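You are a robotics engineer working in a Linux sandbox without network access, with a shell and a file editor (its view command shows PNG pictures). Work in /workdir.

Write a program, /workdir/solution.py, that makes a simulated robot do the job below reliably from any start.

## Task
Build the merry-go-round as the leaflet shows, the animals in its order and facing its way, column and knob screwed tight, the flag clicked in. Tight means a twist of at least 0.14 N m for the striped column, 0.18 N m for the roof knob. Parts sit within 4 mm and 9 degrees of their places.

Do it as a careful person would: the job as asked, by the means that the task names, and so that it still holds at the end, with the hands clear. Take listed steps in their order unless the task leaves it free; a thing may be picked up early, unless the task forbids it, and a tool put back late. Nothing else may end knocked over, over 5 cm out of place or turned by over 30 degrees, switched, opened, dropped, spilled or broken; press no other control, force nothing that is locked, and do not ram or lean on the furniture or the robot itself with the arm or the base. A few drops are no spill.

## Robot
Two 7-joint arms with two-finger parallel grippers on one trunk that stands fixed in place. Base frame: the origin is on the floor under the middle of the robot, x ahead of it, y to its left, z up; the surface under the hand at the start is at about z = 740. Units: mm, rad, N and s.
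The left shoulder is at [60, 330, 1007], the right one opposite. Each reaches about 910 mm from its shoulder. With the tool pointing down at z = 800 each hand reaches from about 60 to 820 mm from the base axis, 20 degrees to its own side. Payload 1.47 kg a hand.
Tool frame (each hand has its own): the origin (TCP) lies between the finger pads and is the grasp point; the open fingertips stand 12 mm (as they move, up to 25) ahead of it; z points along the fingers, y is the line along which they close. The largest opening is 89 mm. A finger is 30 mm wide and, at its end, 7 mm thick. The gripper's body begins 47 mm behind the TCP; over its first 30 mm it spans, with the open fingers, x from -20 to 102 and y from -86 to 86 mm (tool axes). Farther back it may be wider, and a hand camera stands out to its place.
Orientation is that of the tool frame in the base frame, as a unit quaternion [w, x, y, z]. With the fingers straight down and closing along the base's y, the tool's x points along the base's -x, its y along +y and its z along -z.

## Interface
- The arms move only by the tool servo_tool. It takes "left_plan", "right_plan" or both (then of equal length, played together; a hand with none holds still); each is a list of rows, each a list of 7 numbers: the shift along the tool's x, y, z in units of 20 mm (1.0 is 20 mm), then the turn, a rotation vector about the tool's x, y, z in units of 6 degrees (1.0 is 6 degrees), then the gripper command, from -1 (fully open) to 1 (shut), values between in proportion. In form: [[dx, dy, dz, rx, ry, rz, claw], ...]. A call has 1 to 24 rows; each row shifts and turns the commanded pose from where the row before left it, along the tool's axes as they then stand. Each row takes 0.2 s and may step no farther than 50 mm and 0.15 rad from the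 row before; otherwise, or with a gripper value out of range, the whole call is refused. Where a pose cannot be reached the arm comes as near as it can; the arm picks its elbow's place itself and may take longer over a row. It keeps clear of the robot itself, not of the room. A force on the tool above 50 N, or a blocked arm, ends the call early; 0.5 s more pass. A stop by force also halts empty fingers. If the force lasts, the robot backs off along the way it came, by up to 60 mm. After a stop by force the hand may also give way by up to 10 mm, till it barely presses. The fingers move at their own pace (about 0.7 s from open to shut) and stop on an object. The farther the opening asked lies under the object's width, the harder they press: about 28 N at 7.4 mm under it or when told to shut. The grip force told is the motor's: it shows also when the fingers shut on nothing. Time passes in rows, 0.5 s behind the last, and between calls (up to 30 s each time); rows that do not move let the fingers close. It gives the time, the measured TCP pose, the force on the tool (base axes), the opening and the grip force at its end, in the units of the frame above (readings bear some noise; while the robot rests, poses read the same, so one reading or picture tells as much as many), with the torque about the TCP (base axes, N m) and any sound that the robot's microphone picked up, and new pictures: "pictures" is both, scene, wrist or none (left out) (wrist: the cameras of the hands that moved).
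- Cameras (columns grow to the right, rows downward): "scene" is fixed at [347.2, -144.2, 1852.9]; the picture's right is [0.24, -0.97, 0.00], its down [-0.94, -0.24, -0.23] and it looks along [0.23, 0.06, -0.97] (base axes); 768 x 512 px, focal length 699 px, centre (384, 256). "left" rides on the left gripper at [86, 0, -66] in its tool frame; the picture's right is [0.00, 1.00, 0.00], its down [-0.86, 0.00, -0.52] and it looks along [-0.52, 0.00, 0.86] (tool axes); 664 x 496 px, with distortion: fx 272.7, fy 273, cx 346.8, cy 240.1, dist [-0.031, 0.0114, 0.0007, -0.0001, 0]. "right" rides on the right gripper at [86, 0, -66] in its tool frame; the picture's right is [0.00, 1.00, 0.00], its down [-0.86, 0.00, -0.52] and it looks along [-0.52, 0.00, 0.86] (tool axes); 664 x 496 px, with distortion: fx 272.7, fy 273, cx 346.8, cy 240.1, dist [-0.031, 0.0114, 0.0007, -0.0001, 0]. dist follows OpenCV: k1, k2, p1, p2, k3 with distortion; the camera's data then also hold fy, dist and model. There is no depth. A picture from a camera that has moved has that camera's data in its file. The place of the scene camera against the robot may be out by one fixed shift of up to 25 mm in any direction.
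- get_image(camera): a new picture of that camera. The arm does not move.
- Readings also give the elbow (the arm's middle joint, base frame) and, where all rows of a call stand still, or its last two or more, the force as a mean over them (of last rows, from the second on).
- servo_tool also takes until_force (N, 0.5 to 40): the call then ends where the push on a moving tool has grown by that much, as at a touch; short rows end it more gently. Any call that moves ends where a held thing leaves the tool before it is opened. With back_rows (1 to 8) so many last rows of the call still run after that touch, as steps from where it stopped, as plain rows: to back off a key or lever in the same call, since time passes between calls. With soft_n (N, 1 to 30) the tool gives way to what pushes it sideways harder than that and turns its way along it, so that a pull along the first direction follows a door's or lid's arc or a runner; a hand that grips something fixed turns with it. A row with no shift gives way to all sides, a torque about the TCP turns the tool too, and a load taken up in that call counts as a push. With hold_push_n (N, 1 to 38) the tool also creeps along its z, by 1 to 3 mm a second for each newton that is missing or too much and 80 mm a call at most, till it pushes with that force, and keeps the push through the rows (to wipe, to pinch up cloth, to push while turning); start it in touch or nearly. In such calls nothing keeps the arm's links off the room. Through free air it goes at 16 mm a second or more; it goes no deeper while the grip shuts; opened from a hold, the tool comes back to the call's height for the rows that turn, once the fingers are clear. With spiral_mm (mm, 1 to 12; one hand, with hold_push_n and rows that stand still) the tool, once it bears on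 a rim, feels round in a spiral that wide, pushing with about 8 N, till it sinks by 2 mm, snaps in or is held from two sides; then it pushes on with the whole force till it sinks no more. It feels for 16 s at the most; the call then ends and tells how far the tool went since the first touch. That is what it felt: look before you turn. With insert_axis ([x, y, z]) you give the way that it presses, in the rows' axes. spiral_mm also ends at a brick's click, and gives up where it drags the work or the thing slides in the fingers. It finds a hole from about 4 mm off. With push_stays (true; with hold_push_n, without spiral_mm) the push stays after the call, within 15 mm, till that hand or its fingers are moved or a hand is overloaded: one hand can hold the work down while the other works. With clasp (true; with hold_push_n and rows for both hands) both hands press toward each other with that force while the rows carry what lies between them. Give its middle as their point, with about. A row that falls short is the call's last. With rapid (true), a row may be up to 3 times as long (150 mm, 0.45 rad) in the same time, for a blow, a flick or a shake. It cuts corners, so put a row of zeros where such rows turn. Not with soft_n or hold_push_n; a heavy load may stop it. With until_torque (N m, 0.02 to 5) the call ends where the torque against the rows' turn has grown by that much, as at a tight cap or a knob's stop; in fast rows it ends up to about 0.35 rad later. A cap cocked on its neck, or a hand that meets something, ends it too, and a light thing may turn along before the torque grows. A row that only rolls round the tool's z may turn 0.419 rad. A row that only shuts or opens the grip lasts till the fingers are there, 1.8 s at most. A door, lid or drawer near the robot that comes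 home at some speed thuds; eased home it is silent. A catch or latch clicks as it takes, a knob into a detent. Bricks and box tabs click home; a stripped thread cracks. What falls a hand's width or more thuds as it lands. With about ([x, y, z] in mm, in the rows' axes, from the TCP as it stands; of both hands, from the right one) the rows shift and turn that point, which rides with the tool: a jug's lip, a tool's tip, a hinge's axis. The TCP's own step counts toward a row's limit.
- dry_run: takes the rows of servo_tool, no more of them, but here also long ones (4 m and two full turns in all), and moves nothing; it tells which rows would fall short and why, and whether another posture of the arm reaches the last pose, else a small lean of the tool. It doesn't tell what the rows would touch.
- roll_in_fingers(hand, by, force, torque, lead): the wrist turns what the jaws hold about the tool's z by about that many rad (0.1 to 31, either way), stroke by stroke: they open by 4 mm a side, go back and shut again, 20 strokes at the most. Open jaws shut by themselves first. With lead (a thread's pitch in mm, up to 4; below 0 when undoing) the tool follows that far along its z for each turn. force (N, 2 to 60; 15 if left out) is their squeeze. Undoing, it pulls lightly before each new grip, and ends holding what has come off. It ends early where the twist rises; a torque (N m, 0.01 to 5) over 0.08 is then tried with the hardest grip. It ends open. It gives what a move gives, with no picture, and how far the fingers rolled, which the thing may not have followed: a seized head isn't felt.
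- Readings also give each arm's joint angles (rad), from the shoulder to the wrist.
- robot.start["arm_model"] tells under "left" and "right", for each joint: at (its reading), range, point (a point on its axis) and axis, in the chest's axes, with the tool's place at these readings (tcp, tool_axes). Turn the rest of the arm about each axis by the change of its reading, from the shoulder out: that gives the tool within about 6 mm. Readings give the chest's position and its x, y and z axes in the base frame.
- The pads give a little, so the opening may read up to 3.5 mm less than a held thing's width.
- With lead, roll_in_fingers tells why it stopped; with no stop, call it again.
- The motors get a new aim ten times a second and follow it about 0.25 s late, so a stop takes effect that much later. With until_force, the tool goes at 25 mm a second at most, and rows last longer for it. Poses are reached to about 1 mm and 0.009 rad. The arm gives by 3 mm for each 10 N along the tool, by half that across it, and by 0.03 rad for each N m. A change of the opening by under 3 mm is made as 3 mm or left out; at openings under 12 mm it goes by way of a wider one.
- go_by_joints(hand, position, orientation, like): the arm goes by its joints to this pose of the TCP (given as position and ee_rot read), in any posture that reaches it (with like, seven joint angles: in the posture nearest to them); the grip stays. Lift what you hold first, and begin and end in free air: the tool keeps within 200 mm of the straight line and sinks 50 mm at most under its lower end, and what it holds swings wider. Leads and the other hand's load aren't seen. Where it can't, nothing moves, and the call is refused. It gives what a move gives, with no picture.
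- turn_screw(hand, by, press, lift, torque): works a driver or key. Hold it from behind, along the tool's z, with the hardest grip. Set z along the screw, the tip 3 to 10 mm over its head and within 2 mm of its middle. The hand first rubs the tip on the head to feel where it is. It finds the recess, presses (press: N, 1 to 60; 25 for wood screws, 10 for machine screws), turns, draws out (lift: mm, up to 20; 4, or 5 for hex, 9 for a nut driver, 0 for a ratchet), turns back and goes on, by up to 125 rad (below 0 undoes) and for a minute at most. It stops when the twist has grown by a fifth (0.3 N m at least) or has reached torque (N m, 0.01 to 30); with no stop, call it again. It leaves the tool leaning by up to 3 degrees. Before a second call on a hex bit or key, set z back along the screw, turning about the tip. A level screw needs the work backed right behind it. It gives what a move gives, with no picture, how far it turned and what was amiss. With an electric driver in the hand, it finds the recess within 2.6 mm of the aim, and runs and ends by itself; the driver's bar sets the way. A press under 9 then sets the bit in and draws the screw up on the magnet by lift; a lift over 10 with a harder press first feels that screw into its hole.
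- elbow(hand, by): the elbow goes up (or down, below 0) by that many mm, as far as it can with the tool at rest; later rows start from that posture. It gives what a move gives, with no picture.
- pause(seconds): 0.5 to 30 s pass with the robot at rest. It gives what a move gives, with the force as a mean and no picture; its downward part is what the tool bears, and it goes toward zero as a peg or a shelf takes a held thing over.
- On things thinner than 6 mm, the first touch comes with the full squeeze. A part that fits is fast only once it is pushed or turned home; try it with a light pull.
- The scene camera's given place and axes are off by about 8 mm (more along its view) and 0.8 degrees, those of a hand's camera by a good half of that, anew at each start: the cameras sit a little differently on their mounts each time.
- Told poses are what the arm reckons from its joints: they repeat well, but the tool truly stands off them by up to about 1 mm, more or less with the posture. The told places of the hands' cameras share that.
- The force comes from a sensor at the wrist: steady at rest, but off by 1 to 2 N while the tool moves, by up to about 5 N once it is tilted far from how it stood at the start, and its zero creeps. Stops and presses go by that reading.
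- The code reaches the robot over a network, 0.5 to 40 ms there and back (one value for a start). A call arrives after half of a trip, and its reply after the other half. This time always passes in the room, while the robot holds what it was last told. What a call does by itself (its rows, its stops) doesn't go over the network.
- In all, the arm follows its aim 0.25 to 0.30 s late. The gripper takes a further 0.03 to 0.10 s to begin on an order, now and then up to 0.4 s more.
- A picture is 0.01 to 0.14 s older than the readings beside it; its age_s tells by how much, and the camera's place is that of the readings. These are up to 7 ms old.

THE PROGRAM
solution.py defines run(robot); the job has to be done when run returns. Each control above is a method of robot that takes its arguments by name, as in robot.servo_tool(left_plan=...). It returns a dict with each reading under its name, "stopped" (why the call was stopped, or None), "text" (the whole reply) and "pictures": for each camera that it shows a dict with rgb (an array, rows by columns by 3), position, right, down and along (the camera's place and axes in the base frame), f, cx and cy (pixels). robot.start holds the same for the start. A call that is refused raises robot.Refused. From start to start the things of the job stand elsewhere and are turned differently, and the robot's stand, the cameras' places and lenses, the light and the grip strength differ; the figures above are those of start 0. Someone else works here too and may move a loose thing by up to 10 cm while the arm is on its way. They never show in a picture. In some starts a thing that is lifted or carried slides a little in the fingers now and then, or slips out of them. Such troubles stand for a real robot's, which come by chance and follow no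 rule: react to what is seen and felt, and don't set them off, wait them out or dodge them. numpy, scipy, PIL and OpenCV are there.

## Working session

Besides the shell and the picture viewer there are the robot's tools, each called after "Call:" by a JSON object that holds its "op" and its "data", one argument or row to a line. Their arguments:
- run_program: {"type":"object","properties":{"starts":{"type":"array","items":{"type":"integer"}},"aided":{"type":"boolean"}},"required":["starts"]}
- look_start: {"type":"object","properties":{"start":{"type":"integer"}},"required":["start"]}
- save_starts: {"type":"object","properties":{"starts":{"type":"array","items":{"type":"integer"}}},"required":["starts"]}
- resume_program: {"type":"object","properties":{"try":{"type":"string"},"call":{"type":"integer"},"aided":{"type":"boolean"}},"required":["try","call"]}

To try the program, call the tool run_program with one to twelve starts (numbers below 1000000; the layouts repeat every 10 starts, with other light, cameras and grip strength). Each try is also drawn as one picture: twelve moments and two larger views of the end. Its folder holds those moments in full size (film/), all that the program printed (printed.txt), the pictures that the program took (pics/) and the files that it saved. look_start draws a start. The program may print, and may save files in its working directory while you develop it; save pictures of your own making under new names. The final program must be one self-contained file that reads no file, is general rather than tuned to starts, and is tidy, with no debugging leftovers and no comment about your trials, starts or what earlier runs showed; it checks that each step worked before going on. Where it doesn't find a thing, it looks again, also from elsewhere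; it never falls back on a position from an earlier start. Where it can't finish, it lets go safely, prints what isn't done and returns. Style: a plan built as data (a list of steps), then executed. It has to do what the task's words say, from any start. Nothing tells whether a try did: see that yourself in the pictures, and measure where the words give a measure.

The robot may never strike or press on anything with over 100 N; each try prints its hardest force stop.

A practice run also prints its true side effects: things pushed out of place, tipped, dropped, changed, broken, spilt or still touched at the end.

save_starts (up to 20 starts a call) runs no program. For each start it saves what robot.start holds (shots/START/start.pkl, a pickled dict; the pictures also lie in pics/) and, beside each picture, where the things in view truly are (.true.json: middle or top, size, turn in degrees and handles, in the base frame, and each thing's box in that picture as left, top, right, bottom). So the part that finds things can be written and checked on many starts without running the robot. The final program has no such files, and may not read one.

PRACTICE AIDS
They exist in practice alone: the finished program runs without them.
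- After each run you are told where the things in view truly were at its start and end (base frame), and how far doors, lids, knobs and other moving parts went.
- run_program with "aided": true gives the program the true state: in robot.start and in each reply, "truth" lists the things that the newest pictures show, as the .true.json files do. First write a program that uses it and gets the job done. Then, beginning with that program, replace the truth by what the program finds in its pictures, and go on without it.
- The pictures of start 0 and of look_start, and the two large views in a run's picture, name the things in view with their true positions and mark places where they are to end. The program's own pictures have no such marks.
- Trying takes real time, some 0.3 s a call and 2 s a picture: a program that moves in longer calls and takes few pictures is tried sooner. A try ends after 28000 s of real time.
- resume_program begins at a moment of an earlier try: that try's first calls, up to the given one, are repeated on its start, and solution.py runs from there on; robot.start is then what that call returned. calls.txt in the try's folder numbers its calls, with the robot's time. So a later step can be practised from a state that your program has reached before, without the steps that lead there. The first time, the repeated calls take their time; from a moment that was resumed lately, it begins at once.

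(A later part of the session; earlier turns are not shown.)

Call:
{"op": "run_program", "data": {
  "starts": [140,141,142,143,144,145,146,147,148,149],
  "aided": true
}}

```text
start 140: the program ran to its end; ended at 2055 s after 1088 calls; force stops 0; side effects: none; picture: runs/047_start140/film.png
truly, at the start (base frame, mm): merry-go-round base middle [553.0, -40.0, 783.0], turned -96.0 degrees; bearing ring middle [435.0, -475.0, 744.0], turned 82.0 degrees; round platform middle [399.0, 209.0, 756.0], turned -96.0 degrees; square pole middle [723.0, 213.0, 805.0], turned -89.0 degrees; wooden pony middle [611.0, 254.0, 773.0], turned -140.0 degrees; square pole middle [723.0, 158.0, 805.0], turned -89.0 degrees; wooden elephant middle [816.0, 430.0, 770.0], turned -61.0 degrees; square pole middle [724.0, 103.0, 805.0], turned -89.0 degrees; wooden rabbit middle [768.0, 279.0, 774.0], turned 164.0 degrees; square pole middle [724.0, 48.0, 805.0], turned -89.0 degrees; wooden lion middle [438.0, 352.0, 768.0], turned -11.0 degrees; striped roof middle [441.0, -286.0, 763.0], turned 84.0 degrees; crown ring middle [626.0, -467.0, 744.0], turned 79.0 degrees; striped column middle [681.0, -269.0, 756.0], turned 53.0 degrees; roof knob middle [753.0, -132.0, 753.0], turned -80.0 degrees; peg flag middle [625.0, 109.0, 745.0], turned -18.0 degrees
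truly, at the end (base frame, mm): merry-go-round base middle [553.0, -40.0, 783.0], turned -101.0 degrees; round platform middle [553.0, -39.0, 796.0], turned -46.0 degrees; square pole middle [599.0, -86.0, 840.0], turned 135.0 degrees; wooden pony middle [505.0, -85.0, 842.0], turned -43.0 degrees; square pole middle [600.0, 6.0, 840.0], turned -136.0 degrees; wooden elephant middle [602.0, -83.0, 839.0], turned 45.0 degrees; square pole middle [505.0, -85.0, 840.0], turned 134.0 degrees; wooden rabbit middle [399.0, 160.0, 774.0], turned -135.0 degrees; square pole middle [506.0, 9.0, 840.0], turned -136.0 degrees; wooden lion middle [517.0, -35.0, 815.0], turned -112.0 degrees; striped roof middle [441.0, -286.0, 763.0], turned 84.0 degrees; crown ring middle [626.0, -467.0, 744.0], turned 79.0 degrees; striped column middle [553.0, -40.0, 891.0], turned 115.0 degrees; roof knob middle [753.0, -132.0, 753.0], turned -80.0 degrees; peg flag middle [625.0, 109.0, 745.0], turned -18.0 degrees; pole holder middle [722.0, 101.0, 751.0], turned -89.0 degrees
Moved: the pony has slid to the fingertips
Dropped: the lion slipped out of the fingers
Trouble: the lion lay hemmed in on the platform
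Trouble: the lion lay hemmed in on the platform
time cap

start 141: the program ran to its end; ended at 2070 s after 1046 calls; force stops 0; side effects: none; picture: runs/047_start141/film.png
truly, at the start (base frame, mm): merry-go-round base middle [612.0, -51.0, 783.0], turned -90.0 degrees; bearing ring middle [731.0, -269.0, 744.0], turned -15.0 degrees; round platform middle [522.0, 197.0, 756.0], turned -34.0 degrees; square pole middle [762.0, 308.0, 805.0], turned -92.0 degrees; wooden pony middle [584.0, 384.0, 773.0], turned -177.0 degrees; square pole middle [760.0, 253.0, 805.0], turned -92.0 degrees; wooden elephant middle [461.0, 434.0, 770.0], turned -97.0 degrees; square pole middle [758.0, 198.0, 805.0], turned -92.0 degrees; wooden rabbit middle [689.0, 448.0, 774.0], turned 65.0 degrees; square pole middle [756.0, 143.0, 805.0], turned -92.0 degrees; wooden lion middle [471.0, 517.0, 768.0], turned 12.0 degrees; striped roof middle [575.0, -270.0, 763.0], turned -90.0 degrees; crown ring middle [493.0, -465.0, 744.0], turned -113.0 degrees; striped column middle [829.0, -334.0, 756.0], turned -112.0 degrees; roof knob middle [345.0, -158.0, 753.0], turned -177.0 degrees; peg flag middle [446.0, -97.0, 745.0], turned -78.0 degrees
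truly, at the end (base frame, mm): merry-go-round base middle [656.0, -91.0, 783.0], turned -82.0 degrees; round platform middle [656.0, -92.0, 796.0], turned 107.0 degrees; wooden pony middle [592.0, -111.0, 842.0], turned -73.0 degrees; square pole middle [593.0, -111.0, 840.0], turned 17.0 degrees; wooden elephant middle [679.0, -154.0, 839.0], turned 16.0 degrees; square pole middle [675.0, -155.0, 840.0], turned 17.0 degrees; wooden lion middle [635.0, -29.0, 837.0], turned -163.0 degrees; striped roof middle [655.0, -91.0, 928.0], turned -33.0 degrees; crown ring middle [656.0, -91.0, 955.0], turned -64.0 degrees; striped column middle [656.0, -91.0, 891.0], turned -72.0 degrees; roof knob middle [656.0, -91.0, 972.0], turned 159.0 degrees; peg flag middle [666.0, -83.0, 1004.0], turned 40.0 degrees
Moved: the elephant has slid to the fingertips
Moved: the rabbit has slid to the fingertips
Dropped: the rabbit slipped out of the fingers
Trouble: the right hand was stopped on its way
Moved: the toy has been moved
the merry-go-round is built

start 142: the program ran to its end; ended at 1687 s after 899 calls; force stops 0; side effects: none; picture: runs/047_start142/film.png
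truly, at the start (base frame, mm): merry-go-round base middle [590.0, -30.0, 783.0], turned -90.0 degrees; bearing ring middle [397.0, -479.0, 744.0], turned -77.0 degrees; round platform middle [441.0, 199.0, 756.0], turned 76.0 degrees; square pole middle [737.0, 344.0, 805.0], turned -86.0 degrees; wooden pony middle [339.0, 419.0, 773.0], turned 170.0 degrees; square pole middle [741.0, 290.0, 805.0], turned -86.0 degrees; wooden elephant middle [455.0, 372.0, 770.0], turned -151.0 degrees; square pole middle [745.0, 235.0, 805.0], turned -86.0 degrees; wooden rabbit middle [624.0, 416.0, 774.0], turned -179.0 degrees; square pole middle [748.0, 180.0, 805.0], turned -86.0 degrees; wooden lion middle [642.0, 118.0, 768.0], turned -161.0 degrees; striped roof middle [455.0, -274.0, 763.0], turned -113.0 degrees; crown ring middle [496.0, -504.0, 744.0], turned -100.0 degrees; striped column middle [720.0, -510.0, 756.0], turned 16.0 degrees; roof knob middle [758.0, -280.0, 753.0], turned 30.0 degrees; peg flag middle [610.0, -253.0, 745.0], turned -82.0 degrees
truly, at the end (base frame, mm): merry-go-round base middle [590.0, -27.0, 783.0], turned -90.0 degrees; round platform middle [589.0, -27.0, 796.0], turned 116.0 degrees; square pole middle [560.0, 33.0, 840.0], turned -64.0 degrees; wooden pony middle [560.0, 33.0, 842.0], turned -154.0 degrees; square pole middle [618.0, -86.0, 840.0], turned 116.0 degrees; wooden elephant middle [532.0, -59.0, 839.0], turned -64.0 degrees; square pole middle [530.0, -56.0, 840.0], turned -64.0 degrees; wooden rabbit middle [618.0, -86.0, 843.0], turned 26.0 degrees; square pole middle [648.0, 3.0, 840.0], turned -156.0 degrees; wooden lion middle [648.0, 4.0, 837.0], turned 114.0 degrees; striped roof middle [590.0,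 -27.0, 928.0], turned -95.0 degrees; crown ring middle [589.0, -27.0, 955.0], turned -35.0 degrees; striped column middle [590.0, -27.0, 891.0], turned 122.0 degrees; roof knob middle [590.0, -27.0, 971.0], turned 23.0 degrees; peg flag middle [577.0, -28.0, 1004.0], turned -176.0 degrees
Trouble: the right hand has no free way
the merry-go-round is built

start 143: the program ran to its end; ended at 1852 s after 1100 calls; force stops 0; side effects: none; picture: runs/047_start143/film.png
truly, at the start (base frame, mm): merry-go-round base middle [588.0, -67.0, 783.0], turned -87.0 degrees; bearing ring middle [631.0, -487.0, 744.0], turned 123.0 degrees; round platform middle [558.0, 169.0, 756.0], turned 88.0 degrees; square pole middle [735.0, 260.0, 805.0], turned -90.0 degrees; wooden pony middle [368.0, 246.0, 773.0], turned -116.0 degrees; square pole middle [735.0, 205.0, 805.0], turned -90.0 degrees; wooden elephant middle [333.0, 335.0, 770.0], turned -3.0 degrees; square pole middle [735.0, 150.0, 805.0], turned -90.0 degrees; wooden rabbit middle [797.0, 339.0, 774.0], turned -94.0 degrees; square pole middle [735.0, 95.0, 805.0], turned -90.0 degrees; wooden lion middle [603.0, 361.0, 768.0], turned -39.0 degrees; striped roof middle [596.0, -323.0, 763.0], turned -87.0 degrees; crown ring middle [589.0, -580.0, 744.0], turned 97.0 degrees; striped column middle [442.0, -221.0, 756.0], turned -83.0 degrees; roof knob middle [759.0, -222.0, 753.0], turned 41.0 degrees; peg flag middle [433.0, -76.0, 745.0], turned -55.0 degrees
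truly, at the end (base frame, mm): merry-go-round base middle [587.0, -66.0, 783.0], turned -91.0 degrees; round platform middle [587.0, -65.0, 796.0], turned 75.0 degrees; square pole middle [603.0, -1.0, 840.0], turned -105.0 degrees; wooden pony middle [603.0, -1.0, 842.0], turned 165.0 degrees; square pole middle [523.0, -48.0, 840.0], turned 75.0 degrees; wooden elephant middle [549.0, -84.0, 829.0], turned -107.0 degrees; square pole middle [651.0, -82.0, 840.0], turned 165.0 degrees; wooden rabbit middle [797.0, 339.0, 774.0], turned -94.0 degrees; square pole middle [570.0, -129.0, 840.0], turned -105.0 degrees; wooden lion middle [603.0, 361.0, 768.0], turned -39.0 degrees; striped roof middle [596.0, -323.0, 763.0], turned -87.0 degrees; crown ring middle [589.0, -580.0, 744.0], turned 97.0 degrees; striped column middle [587.0, -66.0, 891.0], turned -63.0 degrees; roof knob middle [759.0, -222.0, 753.0], turned 41.0 degrees; peg flag middle [433.0, -76.0, 745.0], turned -55.0 degrees
Dropped: the elephant slipped out of the fingers
Trouble: the elephant is nowhere to be seen
Trouble: the elephant is nowhere to be seen
Trouble: the elephant is nowhere to be seen
Trouble: the elephant is nowhere to be seen
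Trouble: the elephant is nowhere to be seen
Trouble: the elephant is nowhere to be seen
not done: elephant, rabbit, lion, roof, crown ring, knob, flag

start 144: the program ran to its end; ended at 1898 s after 921 calls; force stops 0; side effects: none; picture: runs/047_start144/film.png
truly, at the start (base frame, mm): merry-go-round base middle [554.0, -33.0, 783.0], turned -85.0 degrees; bearing ring middle [523.0, -451.0, 744.0], turned 54.0 degrees; round platform middle [579.0, 196.0, 756.0], turned 2.0 degrees; square pole middle [741.0, 353.0, 805.0], turned -95.0 degrees; wooden pony middle [474.0, 394.0, 773.0], turned -57.0 degrees; square pole middle [736.0, 299.0, 805.0], turned -95.0 degrees; wooden elephant middle [403.0, 268.0, 770.0], turned 116.0 degrees; square pole middle [732.0, 244.0, 805.0], turned -95.0 degrees; wooden rabbit middle [380.0, 416.0, 774.0], turned -67.0 degrees; square pole middle [727.0, 189.0, 805.0], turned -95.0 degrees; wooden lion middle [623.0, 472.0, 768.0], turned -136.0 degrees; striped roof middle [516.0, -269.0, 763.0], turned -85.0 degrees; crown ring middle [644.0, -510.0, 744.0], turned -20.0 degrees; striped column middle [695.0, -129.0, 756.0], turned -89.0 degrees; roof knob middle [712.0, -341.0, 753.0], turned -92.0 degrees; peg flag middle [742.0, -212.0, 745.0], turned 108.0 degrees
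truly, at the end (base frame, mm): merry-go-round base middle [531.0, -65.0, 783.0], turned -83.0 degrees; round platform middle [531.0, -66.0, 796.0], turned -23.0 degrees; square pole middle [505.0, -126.0, 840.0], turned -113.0 degrees; wooden pony middle [470.0, -40.0, 842.0], turned -113.0 degrees; square pole middle [470.0, -40.0, 840.0], turned -113.0 degrees; wooden elephant middle [508.0, -128.0, 839.0], turned -24.0 degrees; wooden rabbit middle [591.0, -92.0, 843.0], turned 66.0 degrees; square pole middle [557.0, -5.0, 840.0], turned -113.0 degrees; wooden lion middle [556.0, -4.0, 837.0], turned 157.0 degrees; striped roof middle [530.0, -65.0, 928.0], turned -66.0 degrees; crown ring middle [530.0, -66.0, 955.0], turned 59.0 degrees; striped column middle [531.0, -65.0, 891.0], turned 123.0 degrees; roof knob middle [531.0, -65.0, 972.0], turned -51.0 degrees; peg flag middle [519.0, -70.0, 1004.0], turned -159.0 degrees
Dropped: the pony slipped out of the fingers
Dropped: the elephant slipped out of the fingers
the merry-go-round is built

start 145: the program ran to its end; ended at 1978 s after 969 calls; force stops 0; side effects: none; picture: runs/047_start145/film.png
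truly, at the start (base frame, mm): merry-go-round base middle [590.0, -30.0, 783.0], turned -90.0 degrees; bearing ring middle [354.0, -335.0, 744.0], turned -97.0 degrees; round platform middle [570.0, 187.0, 756.0], turned -3.0 degrees; square pole middle [752.0, 299.0, 805.0], turned -92.0 degrees; wooden pony middle [378.0, 306.0, 773.0], turned -96.0 degrees; square pole middle [750.0, 244.0, 805.0], turned -92.0 degrees; wooden elephant middle [572.0, 476.0, 770.0], turned 58.0 degrees; square pole middle [749.0, 189.0, 805.0], turned -92.0 degrees; wooden rabbit middle [580.0, 374.0, 774.0], turned 179.0 degrees; square pole middle [747.0, 134.0, 805.0], turned -92.0 degrees; wooden lion middle [717.0, 412.0, 768.0], turned 101.0 degrees; striped roof middle [599.0, -286.0, 763.0], turned -100.0 degrees; crown ring middle [429.0, -85.0, 744.0], turned 70.0 degrees; striped column middle [411.0, -396.0, 756.0], turned 120.0 degrees; roof knob middle [728.0, -430.0, 753.0], turned 78.0 degrees; peg flag middle [771.0, -238.0, 745.0], turned 157.0 degrees
truly, at the end (base frame, mm): merry-go-round base middle [590.0, -30.0, 783.0], turned -91.0 degrees; round platform middle [590.0, -30.0, 796.0], turned -58.0 degrees; square pole middle [625.0, -86.0, 840.0], turned 122.0 degrees; wooden pony middle [554.0, 26.0, 842.0], turned -145.0 degrees; wooden elephant middle [536.0, -68.0, 839.0], turned -57.0 degrees; square pole middle [534.0, -65.0, 840.0], turned -148.0 degrees; wooden rabbit middle [624.0, -86.0, 843.0], turned 32.0 degrees; wooden lion middle [645.0, 7.0, 837.0], turned 122.0 degrees; striped roof middle [590.0, -30.0, 928.0], turned -40.0 degrees; crown ring middle [589.0, -30.0, 955.0], turned 17.0 degrees; striped column middle [590.0, -30.0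, 891.0], turned 16.0 degrees; roof knob middle [590.0, -30.0, 971.0], turned 87.0 degrees; peg flag middle [602.0, -25.0, 1004.0], turned 23.0 degrees
Dropped: the lion slipped out of the fingers
the merry-go-round is built

start 146: the program ran to its end; ended at 1458 s after 707 calls; force stops 0; side effects: none; picture: runs/047_start146/film.png
truly, at the start (base frame, mm): merry-go-round base middle [517.0, -13.0, 783.0], turned 0.0 degrees; bearing ring middle [800.0, -312.0, 744.0], turned -166.0 degrees; round platform middle [419.0, 234.0, 756.0], turned 68.0 degrees; square pole middle [736.0, 231.0, 805.0], turned -87.0 degrees; wooden pony middle [480.0, 455.0, 773.0], turned 100.0 degrees; square pole middle [740.0, 176.0, 805.0], turned -87.0 degrees; wooden elephant middle [560.0, 418.0, 770.0], turned -122.0 degrees; square pole middle [743.0, 121.0, 805.0], turned -87.0 degrees; wooden rabbit middle [665.0, 144.0, 774.0], turned 108.0 degrees; square pole middle [746.0, 66.0, 805.0], turned -87.0 degrees; wooden lion middle [716.0, 326.0, 768.0], turned -29.0 degrees; striped roof middle [550.0, -263.0, 763.0], turned -110.0 degrees; crown ring middle [380.0, -336.0, 744.0], turned 64.0 degrees; striped column middle [827.0, -462.0, 756.0], turned 10.0 degrees; roof knob middle [713.0, -238.0, 753.0], turned 169.0 degrees; peg flag middle [744.0, -133.0, 745.0], turned -40.0 degrees
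truly, at the end (base frame, mm): merry-go-round base middle [517.0, -13.0, 783.0], turned 0.0 degrees; round platform middle [517.0, -14.0, 796.0], turned 52.0 degrees; square pole middle [558.0, 38.0, 840.0], turned -128.0 degrees; wooden pony middle [569.0, -54.0, 842.0], turned 52.0 degrees; square pole middle [477.0, -66.0, 840.0], turned 52.0 degrees; wooden elephant middle [555.0, 41.0, 839.0], turned 142.0 degrees; square pole middle [466.0, 27.0, 840.0], turned -128.0 degrees; wooden rabbit middle [466.0, 27.0, 843.0], turned -128.0 degrees; square pole middle [569.0, -55.0, 840.0], turned 52.0 degrees; wooden lion middle [477.0, -66.0, 837.0], turned -38.0 degrees; striped roof middle [517.0, -14.0, 928.0], turned -93.0 degrees; crown ring middle [517.0, -14.0, 955.0], turned 47.0 degrees; striped column middle [517.0, -13.0, 891.0], turned 127.0 degrees; roof knob middle [517.0, -13.0, 971.0], turned -168.0 degrees; peg flag middle [529.0, -9.0, 1004.0], turned 22.0 degrees
Moved: the rabbit has slid to the fingertips
the merry-go-round is built

start 147: the program ran to its end; ended at 2075 s after 1002 calls; force stops 0; side effects: none; picture: runs/047_start147/film.png
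truly, at the start (base frame, mm): merry-go-round base middle [623.0, -166.0, 783.0], turned -98.0 degrees; bearing ring middle [714.0, -581.0, 744.0], turned 17.0 degrees; round platform middle [482.0, 76.0, 756.0], turned 171.0 degrees; square pole middle [746.0, 219.0, 805.0], turned -98.0 degrees; wooden pony middle [824.0, 214.0, 773.0], turned 69.0 degrees; square pole middle [738.0, 164.0, 805.0], turned -98.0 degrees; wooden elephant middle [637.0, 323.0, 770.0], turned -20.0 degrees; square pole middle [731.0, 110.0, 805.0], turned -98.0 degrees; wooden rabbit middle [486.0, 386.0, 774.0], turned -135.0 degrees; square pole middle [723.0, 55.0, 805.0], turned -98.0 degrees; wooden lion middle [405.0, 242.0, 768.0], turned -119.0 degrees; striped roof middle [424.0, -479.0, 763.0], turned 169.0 degrees; crown ring middle [830.0, -412.0, 744.0], turned -84.0 degrees; striped column middle [638.0, -449.0, 756.0], turned -94.0 degrees; roof knob middle [401.0, -231.0, 753.0], turned 14.0 degrees; peg flag middle [673.0, 160.0, 745.0], turned 123.0 degrees
truly, at the end (base frame, mm): merry-go-round base middle [623.0, -166.0, 783.0], turned -101.0 degrees; round platform middle [623.0, -167.0, 796.0], turned -175.0 degrees; wooden pony middle [558.0, -172.0, 842.0], turned -83.0 degrees; square pole middle [629.0, -232.0, 840.0], turned -85.0 degrees; wooden elephant middle [633.0, -232.0, 839.0], turned 5.0 degrees; square pole middle [558.0, -172.0, 840.0], turned -85.0 degrees; striped roof middle [623.0, -167.0, 928.0], turned 165.0 degrees; crown ring middle [624.0, -166.0, 955.0], turned -64.0 degrees; roof knob middle [623.0, -166.0, 971.0], turned 18.0 degrees; peg flag middle [633.0, -158.0, 1004.0], turned 41.0 degrees
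Dropped: the lion slipped out of the fingers
the merry-go-round is built

start 148: the program ran to its end; ended at 1544 s after 716 calls; force stops 0; side effects: none; picture: runs/047_start148/film.png
truly, at the start (base frame, mm): merry-go-round base middle [580.0, -52.0, 783.0], turned 93.0 degrees; bearing ring middle [755.0, -482.0, 744.0], turned 51.0 degrees; round platform middle [599.0, 216.0, 756.0], turned -83.0 degrees; square pole middle [753.0, 359.0, 805.0], turned -92.0 degrees; wooden pony middle [517.0, 407.0, 773.0], turned 148.0 degrees; square pole middle [751.0, 304.0, 805.0], turned -92.0 degrees; wooden elephant middle [359.0, 178.0, 770.0], turned 129.0 degrees; square pole middle [749.0, 249.0, 805.0], turned -92.0 degrees; wooden rabbit middle [604.0, 418.0, 774.0], turned -123.0 degrees; square pole middle [747.0, 194.0, 805.0], turned -92.0 degrees; wooden lion middle [774.0, 472.0, 768.0], turned 111.0 degrees; striped roof middle [555.0, -290.0, 763.0], turned -91.0 degrees; crown ring middle [573.0, -452.0, 744.0], turned 40.0 degrees; striped column middle [394.0, -428.0, 756.0], turned 4.0 degrees; roof knob middle [747.0, -206.0, 753.0], turned -67.0 degrees; peg flag middle [728.0, -66.0, 745.0], turned 162.0 degrees
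truly, at the end (base frame, mm): merry-go-round base middle [579.0, -52.0, 783.0], turned 91.0 degrees; round platform middle [579.0, -52.0, 796.0], turned -110.0 degrees; square pole middle [601.0, 10.0, 840.0], turned 70.0 degrees; wooden pony middle [516.0, -30.0, 842.0], turned -110.0 degrees; wooden elephant middle [560.0, -115.0, 839.0], turned -20.0 degrees; square pole middle [556.0, -114.0, 840.0], turned 70.0 degrees; wooden rabbit middle [641.0, -74.0, 843.0], turned 70.0 degrees; wooden lion middle [600.0, 11.0, 837.0], turned 161.0 degrees; striped roof middle [579.0, -51.0, 928.0], turned -72.0 degrees; crown ring middle [579.0, -53.0, 955.0], turned 77.0 degrees; striped column middle [579.0, -52.0, 891.0], turned -77.0 degrees; roof knob middle [579.0, -52.0, 971.0], turned -96.0 degrees; peg flag middle [591.0, -47.0, 1004.0], turned 23.0 degrees
Moved: the elephant has slid to the fingertips
the merry-go-round is built

start 149: the program ran to its end; ended at 1729 s after 878 calls; force stops 0; side effects: none; picture: runs/047_start149/film.png
truly, at the start (base frame, mm): merry-go-round base middle [530.0, 76.0, 783.0], turned -71.0 degrees; bearing ring middle [748.0, -104.0, 744.0], turned 43.0 degrees; round platform middle [448.0, 370.0, 756.0], turned -98.0 degrees; square pole middle [765.0, 415.0, 805.0], turned -91.0 degrees; wooden pony middle [816.0, 547.0, 773.0], turned -159.0 degrees; square pole middle [764.0, 360.0, 805.0], turned -91.0 degrees; wooden elephant middle [667.0, 456.0, 770.0], turned 7.0 degrees; square pole middle [763.0, 305.0, 805.0], turned -91.0 degrees; wooden rabbit middle [514.0, 581.0, 774.0], turned 19.0 degrees; square pole middle [762.0, 250.0, 805.0], turned -91.0 degrees; wooden lion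 middle [398.0, 548.0, 768.0], turned 61.0 degrees; striped roof middle [539.0, -305.0, 763.0], turned -78.0 degrees; crown ring middle [742.0, -423.0, 744.0], turned -91.0 degrees; striped column middle [730.0, 70.0, 756.0], turned -110.0 degrees; roof knob middle [531.0, -114.0, 753.0], turned -163.0 degrees; peg flag middle [650.0, 321.0, 745.0], turned 158.0 degrees
truly, at the end (base frame, mm): merry-go-round base middle [529.0, 62.0, 783.0], turned -74.0 degrees; round platform middle [529.0, 62.0, 796.0], turned 177.0 degrees; wooden pony middle [595.0, 58.0, 842.0], turned 87.0 degrees; square pole middle [525.0, -4.0, 840.0], turned -93.0 degrees; wooden rabbit middle [463.0, 66.0, 843.0], turned -93.0 degrees; wooden lion middle [527.0, -4.0, 837.0], turned -2.0 degrees; striped roof middle [529.0, 62.0, 928.0], turned -57.0 degrees; crown ring middle [529.0, 63.0, 955.0], turned -42.0 degrees; striped column middle [529.0, 62.0, 891.0], turned -119.0 degrees; roof knob middle [529.0, 62.0, 972.0], turned -154.0 degrees; peg flag middle [518.0, 70.0, 1004.0], turned 143.0 degrees
Dropped: the rabbit slipped out of the fingers
Dropped: the rabbit slipped out of the fingers
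the merry-go-round is built
```

```bash
cd /workdir; grep -E '!!|Error|practice|left the tool' runs/047_*/log.txt | cut -c1-230 | sed 's/runs.047_start//; s/log.txt://' | awk '!s[substr($0,1,4) substr($0,11)]++' | head -70
```

```text
140/ 345  ?? practice hang pony 24
140/ 352  !! Moved the pony has slid to the fingertips
140/ 542 ?? practice drop on the platform lion [-11.5  43.9  92.4]
140/ 704   !! Trouble the lion lay hemmed in on the platform
140/1088  !! time cap
141/ 422  ?? practice hang elephant 15
141/ 431  !! Moved the elephant has slid to the fingertips
141/ 557  !! Moved the rabbit has slid to the fingertips
141/ 617 ?? practice drop on the platform rabbit [-16.3 -40.5  96.5]
141/ 663    !! Trouble the right hand was stopped on its way
141/ 746  !! Moved the toy has been moved
142/ 488  ?? practice hang lion 24
142/ 563  !! Trouble the right hand was stopped on its way
142/ 618  !! Trouble the right hand has no free way
143/ 443 ?? practice drop on the platform elephant [-46.8 -18.  104.8]
144/ 358 ?? practice drop on the platform pony [-22.1  38.3  97.3]
144/ 506  servo l [414.8 180.6 897.8] F [-0.1 -0.8 -0.7] gap 0.0 heard: thud | stopped in row 12 (left hand): the held thing left the tool
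144/ 506  !! Dropped the elephant slipped out of the fingers
144/ 758  ?? practice hang lion 15
145/ 180  !! Moved the column has been moved
145/ 496 ?? practice drop on the platform lion [-17.4  40.5 103.7]
146/ 167    !! Moved there is no room beside the column
146/ 458  ?? practice hang rabbit 24
146/ 466  !! Moved the rabbit has slid to the fingertips
147/ 566 ?? practice drop on the platform lion [ 32.1  34.1 102.3]
148/ 391  ?? practice hang elephant 24
148/ 399  !! Moved the elephant has slid to the fingertips
149/ 340  ?? practice hang pony 15
149/ 414  servo l [552.5 370.7 905.6] F [1.1 0.  0.7] gap 0.0 heard: thud | stopped in row 17 (left hand): the held thing left the tool
149/ 414  !! Dropped the rabbit slipped out of the fingers
149/ 570 ?? practice drop on the platform rabbit [-12.  -44.1 106.9]
```

```bash
cd /workdir && awk '$1>=545 && $1<=790' runs/047_start141/log.txt | grep -v elbow | cut -c1-210 | head -120
```

```text
 545  relocate v545 rabbit -> True rabbit off [ 0.3  1.  -0.6] yaw 0 tilt 0/0.0
 547  relocate v547 rabbit -> True rabbit off [ 0.4  0.8 -0.5] yaw 1 tilt 0/0.0
 551 line_up L site(pole,3)
 552  track_load v552 -> (0.69,0.00) rabbit off [0.3 0.4 0.3] yaw -0 tilt 0/0.3
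 552  lookout v552 site(pole,3) -> [ 526 -119  911]z[ 5 -2 -8]x[ 7 -3  6] 
 557  ?? SLID rabbit [-15.8  -0.3  25.2] down is [-0.6  0.   0.8] tilt 9
 557  track_load v557 -> (28.58,0.16) rabbit off [-0.1 -0.3  1.8] yaw 0 tilt 9/9.3
 557  track_toy v557 -> True platform off [0.5 0.1 0.3] yaw 0 tilt 0/0.1
 557  track_upright v557 pole -> 0.76 pole off [ 0.5  0.1 -0.5] yaw 0 tilt 1/0.4
 557  !! Moved the rabbit has slid to the fingertips
 557 recover
 557  put_back L
 557   set_down L site(None,None)
 557    line_up L site(None,None)
 558     track_load v558 -> (0.08,0.00) rabbit off [-0.  -0.2  0.9] yaw 0 tilt 9/9.2
 563     track_load v563 -> (0.56,0.00) rabbit off [0.4 0.8 1. ] yaw 1 tilt 1/0.3
 564    lower L site(None,None)
 565      servo l [688.2 444.4 816. ] F [-0.2 -0.1  0.1] gap 20.0 stopped in row 10 (left hand): touch
 565     sink L site(None,None) 0.50 -> True h 1.6 F [-0.2 -0.1  0.1]
 566    servo l [688.2 444.4 815.9] F [-0.1 -0.2 -0.1] gap 30.0 
 567 seek rabbit
 567  look_round [689.4 448.8 740. ] 300
 578  discover [3] -> None ([], [('rabbit off [-0.1  1.1 -0.1] yaw 0 tilt 0/0.0', array([690., 450., 774.]))])
 578  look_round [689.9 450.1 773.9] 213.44
 593  discover [3] -> None ([], [('rabbit off [ 0.2  0.9 -0.3] yaw 0 tilt 0/0.0', array([690., 450., 774.]))])
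 593  track_toy v582 7.00 -> False platform off [0.5 0.1 0.3] yaw 0 tilt 0/0.1
 593  track_toy v588 7.00 -> False platform off [0.5 0.1 0.3] yaw 0 tilt 0/0.1
 593  track_toy v593 7.00 -> False platform off [0.5 0.1 0.3] yaw 0 tilt 0/0.1
 593 arrange [72] rabbit -> 2.7 L (20, 0, 36, 0, 14) site(pole,3) spin 0 
 593 pick L rabbit (20, 0, 36, 0, 14)
 599  relocate v599 rabbit -> True rabbit off [-0.1  1.  -0.2] yaw 0 tilt 0/0.0
 601  relocate v601 rabbit -> True rabbit off [ 0.1  0.5 -0.3] yaw 0 tilt 0/0.0
 605 line_up L site(pole,3)
 606  track_load v606 -> (1.34,0.00) rabbit off [-0.1 -0.  -0.9] yaw -1 tilt 14/14.2
 606  lookout v606 site(pole,3) -> [ 560 -148  911]z[ 6  0 -8]x[8 0 6] 
 612  track_load v612 -> (1.02,0.01) rabbit off [0.1 0.2 0.7] yaw -0 tilt 0/0.3
 612  track_toy v612 -> True platform off [ 0.5 -0.1  0.3] yaw -0 tilt 0/0.1
 612  track_upright v612 pole -> 0.75 pole off [ 0.4 -0.2 -0.4] yaw -0 tilt 1/0.3
 616  track_toy v616 7.00 -> True platform off [ 0.5 -0.1  0.3] yaw -0 tilt 0/0.1
 616  track_load v616 -> (0.50,0.00) rabbit off [0.1 0.1 0.5] yaw -0 tilt 1/0.4
 617 ?? practice drop on the platform rabbit [-16.3 -40.5  96.5]
 620 recover
 620 seek rabbit
 620  look_round [595.  -91.2 740. ] 300
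 639  discover [3] -> None ([], [('rabbit off [ 1.   0.2 -0.2] yaw 0 tilt 0/0.3', array([588., -87., 831.]))])
 639  look_round [588.  -86.8 830.8] 213.44
 649  discover [3] -> None ([], [('rabbit off [0.8 0.3 0.1] yaw 0 tilt 0/0.5', array([588., -87., 831.]))])
 649  track_toy v642 7.00 -> True platform off [ 0.5 -0.1  0.3] yaw -0 tilt 0/0.1
 649 arrange [72] rabbit -> inf None None None spin 0 
 649 make_handy rabbit inf
 649  relay rabbit [  0   0 740]z[ 0  0 10]x[10  0  0] inf
 649  relay rabbit [588 -87 798]z[ 0  0 10]x[10 -2  0] inf [  0   0 740]z[ 0  0 10]x[10  0  0]
 649  relay rabbit [  0   0 750]z[  0 -10   0]x[10  0  0] inf [  0   0 740]z[ 0  0 10]x[10  0  0]
 649  relay rabbit [  0   0 750]z[ 0 10  0]x[10  0  0] inf [  0   0 740]z[ 0  0 10]x[10  0  0]
 649  relay rabbit [  0   0 767]z[-10   0   2]x[ 2  0 10] inf [  0   0 740]z[ 0  0 10]x[10  0  0]
 649  relay rabbit [  0   0 765]z[10  0  2]x[  2   0 -10] inf [  0   0 740]z[ 0  0 10]x[10  0  0]
 649  relay rabbit [  0   0 790]z[ 8  0 -6]x[-6  0 -8] inf [  0   0 740]z[ 0  0 10]x[10  0  0]
 649  relay rabbit [  0   0 787]z[-6  0 -8]x[-8  0  6] inf [  0   0 740]z[ 0  0 10]x[10  0  0]
 649  haul rabbit
 649   pick R rabbit ('clutch', 126)
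 657    relocate v657 rabbit -> True rabbit off [0.5 0.5 0.2] yaw -0 tilt 0/0.5
 659    relocate v659 rabbit -> True rabbit off [0.7 0.2 0.2] yaw -1 tilt 0/0.4
 663    servo r [ 689.5 -210.1  937.5] F [-1.6  4.1 -0.4] gap 20.4 right hand out of reach, approached as far as the arm can: row 16 (row 16: the arm is stretched; short by 13.0 mm and 0.0 rad)
 663    !! Trouble the right hand was stopped on its way
 663 recover
 663  put_back R
 663   set_down R site(None,None)
 663    line_up R site(None,None)
 664     ?? SLID rabbit [19.5 11.5 14.9] down is [-0.8 -0.   0.6] tilt 17
 664     track_load v664 -> (0.25,0.00) rabbit off [ -1.5 -25.8  -7.5] yaw 51 tilt 17/0.2
 674     track_load v674 -> (0.41,0.00) rabbit off [-25.2  -3.3  -6.3] yaw 51 tilt 17/0.5
 675    lower R site(None,None)
 676      servo r [368.7  34.6 797. ] F [-0.4  2.7  1.3] gap 20.4 stopped in row 10 (right hand): touch
 676     sink R site(None,None) 0.50 -> True h 0.3 F [-0.4  2.7  1.3]
 677    servo r [368.6  34.6 796.9] F [-0.5  2.6  0.8] gap 70.0 
 678 seek rabbit
 678  look_round [380.  60. 740.] 300
 702  discover [3] -> None ([], [('rabbit off [ 0.8  0.6 -1.1] yaw -0 tilt 0/0.1', array([409.,  74., 773.]))])
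 702  look_round [408.8  73.6 772.9] 213.44
 723  discover [3] -> None ([], [('rabbit off [ 0.4  0.6 -0.9] yaw -0 tilt 0/0.1', array([408.,  74., 773.]))])
 723  track_toy v709 7.00 -> False platform off [-43.5  40.9   0.3] yaw -22 tilt 0/0.1
 723  track_toy v716 7.00 -> False platform off [-43.5  40.9   0.3] yaw -22 tilt 0/0.1
 723  track_toy v723 7.00 -> False platform off [-43.5  40.9   0.3] yaw -22 tilt 0/0.1
 723 arrange [72] rabbit -> 3.0 L (20, 0, 36, 0, -14) site(pole,3) spin 0 
 723 pick L rabbit (20, 0, 36, 0, -14)
 731  relocate v731 rabbit -> True rabbit off [ 0.   0.9 -0.7] yaw -0 tilt 0/0.1
 733  relocate v733 rabbit -> True rabbit off [ 0.3  0.7 -0.5] yaw -0 tilt 0/0.1
 737 line_up L site(pole,3)
 738  ?? SLID rabbit [ 1.8  0.6 -1.5] down is [-0.6 -0.2  0.8] tilt 14
 738  track_load v738 -> (2.05,0.00) rabbit off [ 0.8  0.1 -0.3] yaw 0 tilt 14/14.0
 738  lookout v738 site(pole,3) -> [ 560 -149  911]z[ 6  0 -8]x[8 0 6] 
 746  track_load v746 -> (1.27,0.01) rabbit off [ 0.5 -0.2  0.8] yaw 0 tilt 2/0.5
 746  track_toy v746 -> True platform off [0.6 0.1 0.3] yaw 0 tilt 0/0.1
 746  track_upright v746 pole -> 0.75 pole off [ 0.6  0.2 -0.5] yaw 0 tilt 0/0.4
 746  !! Moved the toy has been moved
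 746 recover
 746  put_back L
 746   set_down L site(None,None)
 746    line_up L site(None,None)
 747     track_load v747 -> (0.20,0.00) rabbit off [0.6 0.7 1. ] yaw 0 tilt 2/0.5
 752     track_load v752 -> (0.19,0.00) rabbit off [ 0.1 -0.   1.6] yaw -0 tilt 2/0.4
 753    lower L site(None,None)
 754      servo l [417.2  81.5 783.9] F [-0.1  0.7 -0.2] gap 20.0 stopped in row 9 (left hand): touch
 754     sink L site(None,None) 0.50 -> True h 2.1 F [-0.1  0.7 -0.2]
 755    servo l [417.1  81.5 783.9] F [ 0.   0.8 -0.8] gap 38.4 
 756 seek rabbit
 756  look_round [408.3  73.7 740. ] 300
 772  discover [3] -> None ([], [('rabbit off [-0.   0.5 -1.1] yaw -0 tilt 0/0.0', array([409.,  74., 773.]))])
 772  look_round [409.   74.5 772.9] 213.44
```

```bash
cd /workdir && awk '$1>=486 && $1<=640' runs/047_start142/log.txt | grep -v elbow | cut -c1-250 | head -70
```

```text
 488  ?? practice hang lion 24
 490 line_up R site(pole,0)
 491  ?? SLID lion [-13.8   0.6  18.6] down is [-0.6 -0.2  0.8] tilt 14
 491  track_load v491 -> (4.69,0.00) lion off [-2.2  5.8 17.6] yaw 2 tilt 14/13.9
 491  lookout v491 site(pole,0) -> [545  71 911]z[ 6 -1 -8]x[ 8 -1  6] 
 498  track_load v498 -> (0.71,0.00) lion off [-0.7  1.1 18.6] yaw 2 tilt 1/0.1
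 498  track_toy v498 -> True platform off [-0.3 -0.2  0.1] yaw -0 tilt 0/0.1
 498  track_upright v498 pole -> 0.72 pole off [-0.1 -0.6 -0.6] yaw -0 tilt 0/0.3
 502  track_toy v502 7.00 -> True platform off [-0.3 -0.2  0.1] yaw -0 tilt 0/0.1
 502  track_load v502 -> (2.27,0.00) lion off [-1.9  1.9 16.4] yaw 2 tilt 1/0.6
 502 enter R site(pole,0) lion
 505   servo r [586.6  33.5 931.7] F [-0.3  1.   2.2] gap 20.1 stopped in row 7 (right hand): touch
 506   servo r [586.8  32.4 931.2] F [-0.5  1.2  4.8] gap 20.1 
 508   servo r [587.1  32.3 931.5] F [-0.5  0.9  1.9] gap 20.1 stopped in row 6 (right hand): touch
 509   servo r [586.8  32.7 931. ] F [-0.5  1.4  4.7] gap 20.1 
 511   servo r [586.9  32.5 931.4] F [-0.4  0.9  2.1] gap 20.1 stopped in row 6 (right hand): touch
 512   servo r [586.8  32.6 930.9] F [-0.1  1.2  4.8] gap 20.1 
 514   servo r [587.3  32.7 931.2] F [-0.5  1.1  1.8] gap 20.1 stopped in row 5 (right hand): touch
 515   servo r [586.9  32.9 930.8] F [-0.3  1.1  4.8] gap 20.1 
 517   servo r [587.3  33.3 931. ] F [-0.6  0.8  2. ] gap 20.1 stopped in row 6 (right hand): touch
 518   servo r [587.4  32.6 930.6] F [-0.5  1.   4.7] gap 20.1 
 519  sink R site(pole,0) 63 -> False h 70.3 F [-0.5  1.1  4.7]
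 521  ?? SLID lion [10.3 -0.6 -3.7] down is [-0.6 -0.   0.8] tilt 39
 521  track_load v521 -> (0.79,0.01) lion off [-7.5  1.5  7.2] yaw -0 tilt 39/0.8
 521  track_toy v521 7.00 -> True platform off [-0.3 -0.6 -0.9] yaw 0 tilt 0/0.1
 525   servo r [600.7  34.1 931. ] F [-0.3  1.1  1.3] gap 20.1 stopped in row 8 (right hand): touch
 526   servo r [600.5  34.  930.6] F [-0.2  1.   3.4] gap 20.1 
 526  sink R site(pole,0) 63 -> False h 70.1 F [-0.2  1.   3.4]
 528  track_load v528 -> (4.83,0.01) lion off [-2.8  1.4  6. ] yaw -1 tilt 40/0.2
 528  track_toy v528 7.00 -> True platform off [-0.5  0.3  0.1] yaw 0 tilt 0/0.1
 532   servo r [613.4  30.8 931. ] F [-0.3  1.2  1.4] gap 20.1 stopped in row 8 (right hand): touch
 533   servo r [613.7  32.3 930.4] F [-0.2  1.2  5.3] gap 20.1 
 533  sink R site(pole,0) 63 -> False h 69.4 F [-0.2  1.2  5.3]
 535  track_load v535 -> (0.26,0.00) lion off [-3.1  2.   6.4] yaw -1 tilt 40/0.4
 535  track_toy v535 7.00 -> True platform off [-0.4  0.4  0.1] yaw 0 tilt 0/0.1
 539   servo r [627.2  26.1 931.4] F [-0.4  1.1  1.3] gap 20.1 stopped in row 7 (right hand): touch
 540   servo r [626.7  26.8 930.5] F [-0.5  1.1  4.2] gap 20.1 
 540  sink R site(pole,0) 63 -> False h 69.4 F [-0.5  1.1  4.2]
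 542  track_load v542 -> (0.20,0.00) lion off [-1.9  2.5  6.3] yaw -1 tilt 40/0.4
 542  track_toy v542 7.00 -> True platform off [ 0.6 -0.7  0.1] yaw -0 tilt 0/0.1
 546   servo r [635.4  19.7 931. ] F [-0.2  1.2  1.8] gap 20.1 stopped in row 6 (right hand): touch
 547   servo r [634.9  19.2 930.5] F [-0.3  1.2  4.5] gap 20.1 
 547  sink R site(pole,0) 63 -> False h 69.5 F [-0.3  1.2  4.5]
 549  track_load v549 -> (0.30,0.00) lion off [-0.9  2.8  7. ] yaw -1 tilt 40/0.4
 549  track_toy v549 7.00 -> True platform off [0.8 0.1 0.1] yaw 0 tilt 0/0.1
 553   servo r [642.1  11.  931. ] F [-0.5  1.1  1.7] gap 20.1 stopped in row 7 (right hand): touch
 554   servo r [642.2  10.9 930.6] F [-0.4  1.2  4.5] gap 20.1 
 554  sink R site(pole,0) 63 -> False h 69.9 F [-0.4  1.2  4.5]
 556  track_load v556 -> (0.16,0.00) lion off [-1.4  3.5  6.3] yaw -1 tilt 40/0.5
 556  track_toy v556 7.00 -> True platform off [ 0.6 -0.7  0.1] yaw -0 tilt 0/0.1
 557  servo r [641.7   5.8 933.5] F [-0.3  1.  -0.3] gap 20.1 right hand out of reach, approached as far as the arm can: row 2 (row 2: the arm is stretched; short by 7.0 mm and 0.087 rad)
 558  servo r [641.9   5.6 933.8] F [-0.3  0.9 -0.3] gap 20.1 right hand out of reach, approached as far as the arm can: row 1 (row 1: the arm is stretched; short by 7.0 mm and 0.087 rad)
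 559   servo r [642.    4.4 932.3] F [-0.3  1.2  1.5] gap 20.1 stopped in row 6 (right hand): touch
 560   servo r [642.    4.7 931.4] F [0.  1.2 3.5] gap 20.1 
 560  sink R site(pole,0) 63 -> False h 70.5 F [0.  1.2 3.5]
 562  track_load v562 -> (0.10,0.00) lion off [-0.5  3.6  6.1] yaw -1 tilt 40/0.4
 562  track_toy v562 7.00 -> True platform off [ 0.1 -0.3  0.1] yaw -1 tilt 0/0.1
 563  servo r [641.4   4.  934.5] F [-0.2  0.8 -0.2] gap 20.1 right hand out of reach, approached as far as the arm can: row 1 (row 1: the arm is stretched; short by 7.0 mm and 0.105 rad)
 563  !! Trouble the right hand was stopped on its way
 563 line_up R site(pole,0)
 564  track_load v564 -> (0.10,0.00) lion off [-0.7  3.8  6.6] yaw -2 tilt 40/0.5
 564  lookout v564 site(pole,0) -> None 
 565  track_toy v565 7.00 -> True platform off [ 0.1 -0.3  0.1] yaw -1 tilt 0/0.1
 566  dry right hand would fall short: row 13, 14 (row 13: the arm is stretched; short by 28.0 mm and 0.0 rad; no clear posture reaches the last pose from here; it does with the tool turned by [0.087, -0.419, 0
 567  dry right hand would fall short: row 13, 14 (row 13: the arm is stretched; short by 29.0 mm and 0.0 rad; no clear posture reaches the last pose from here; it does with the tool turned by [0.087, -0.419, 0
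 568  dry right hand would fall short: row 13, 14 (row 13: the arm is stretched; short by 28.0 mm and 0.0 rad; no clear posture reaches the last pose from here; it does with the tool turned by [0.087, -0.419, 0
 569  dry right hand would fall short: row 13, 14 (row 13: the arm is stretched; short by 29.0 mm and 0.0 rad; no clear posture reaches the last pose from here; it does with the tool turned by [0.087, -0.419, 0
 570  dry right hand would fall short: row 13, 14 (row 13: the arm is stretched; short by 28.0 mm and 0.0 rad; no clear posture reaches the last pose from here; it does with the tool turned by [0.087, -0.419, 0
 571  dry right hand would fall short: row 13, 14 (row 13: the arm is stretched; short by 29.0 mm and 0.0 rad; no clear posture reaches the last pose from here; it does with the tool turned by [0.087, -0.419, 0
 572  dry right hand would fall short: row 13, 14 (row 13: the arm is stretched; short by 29.0 mm and 0.0 rad; no clear posture reaches the last pose from here; it does with the tool turned by [0.087, -0.419, 0
```

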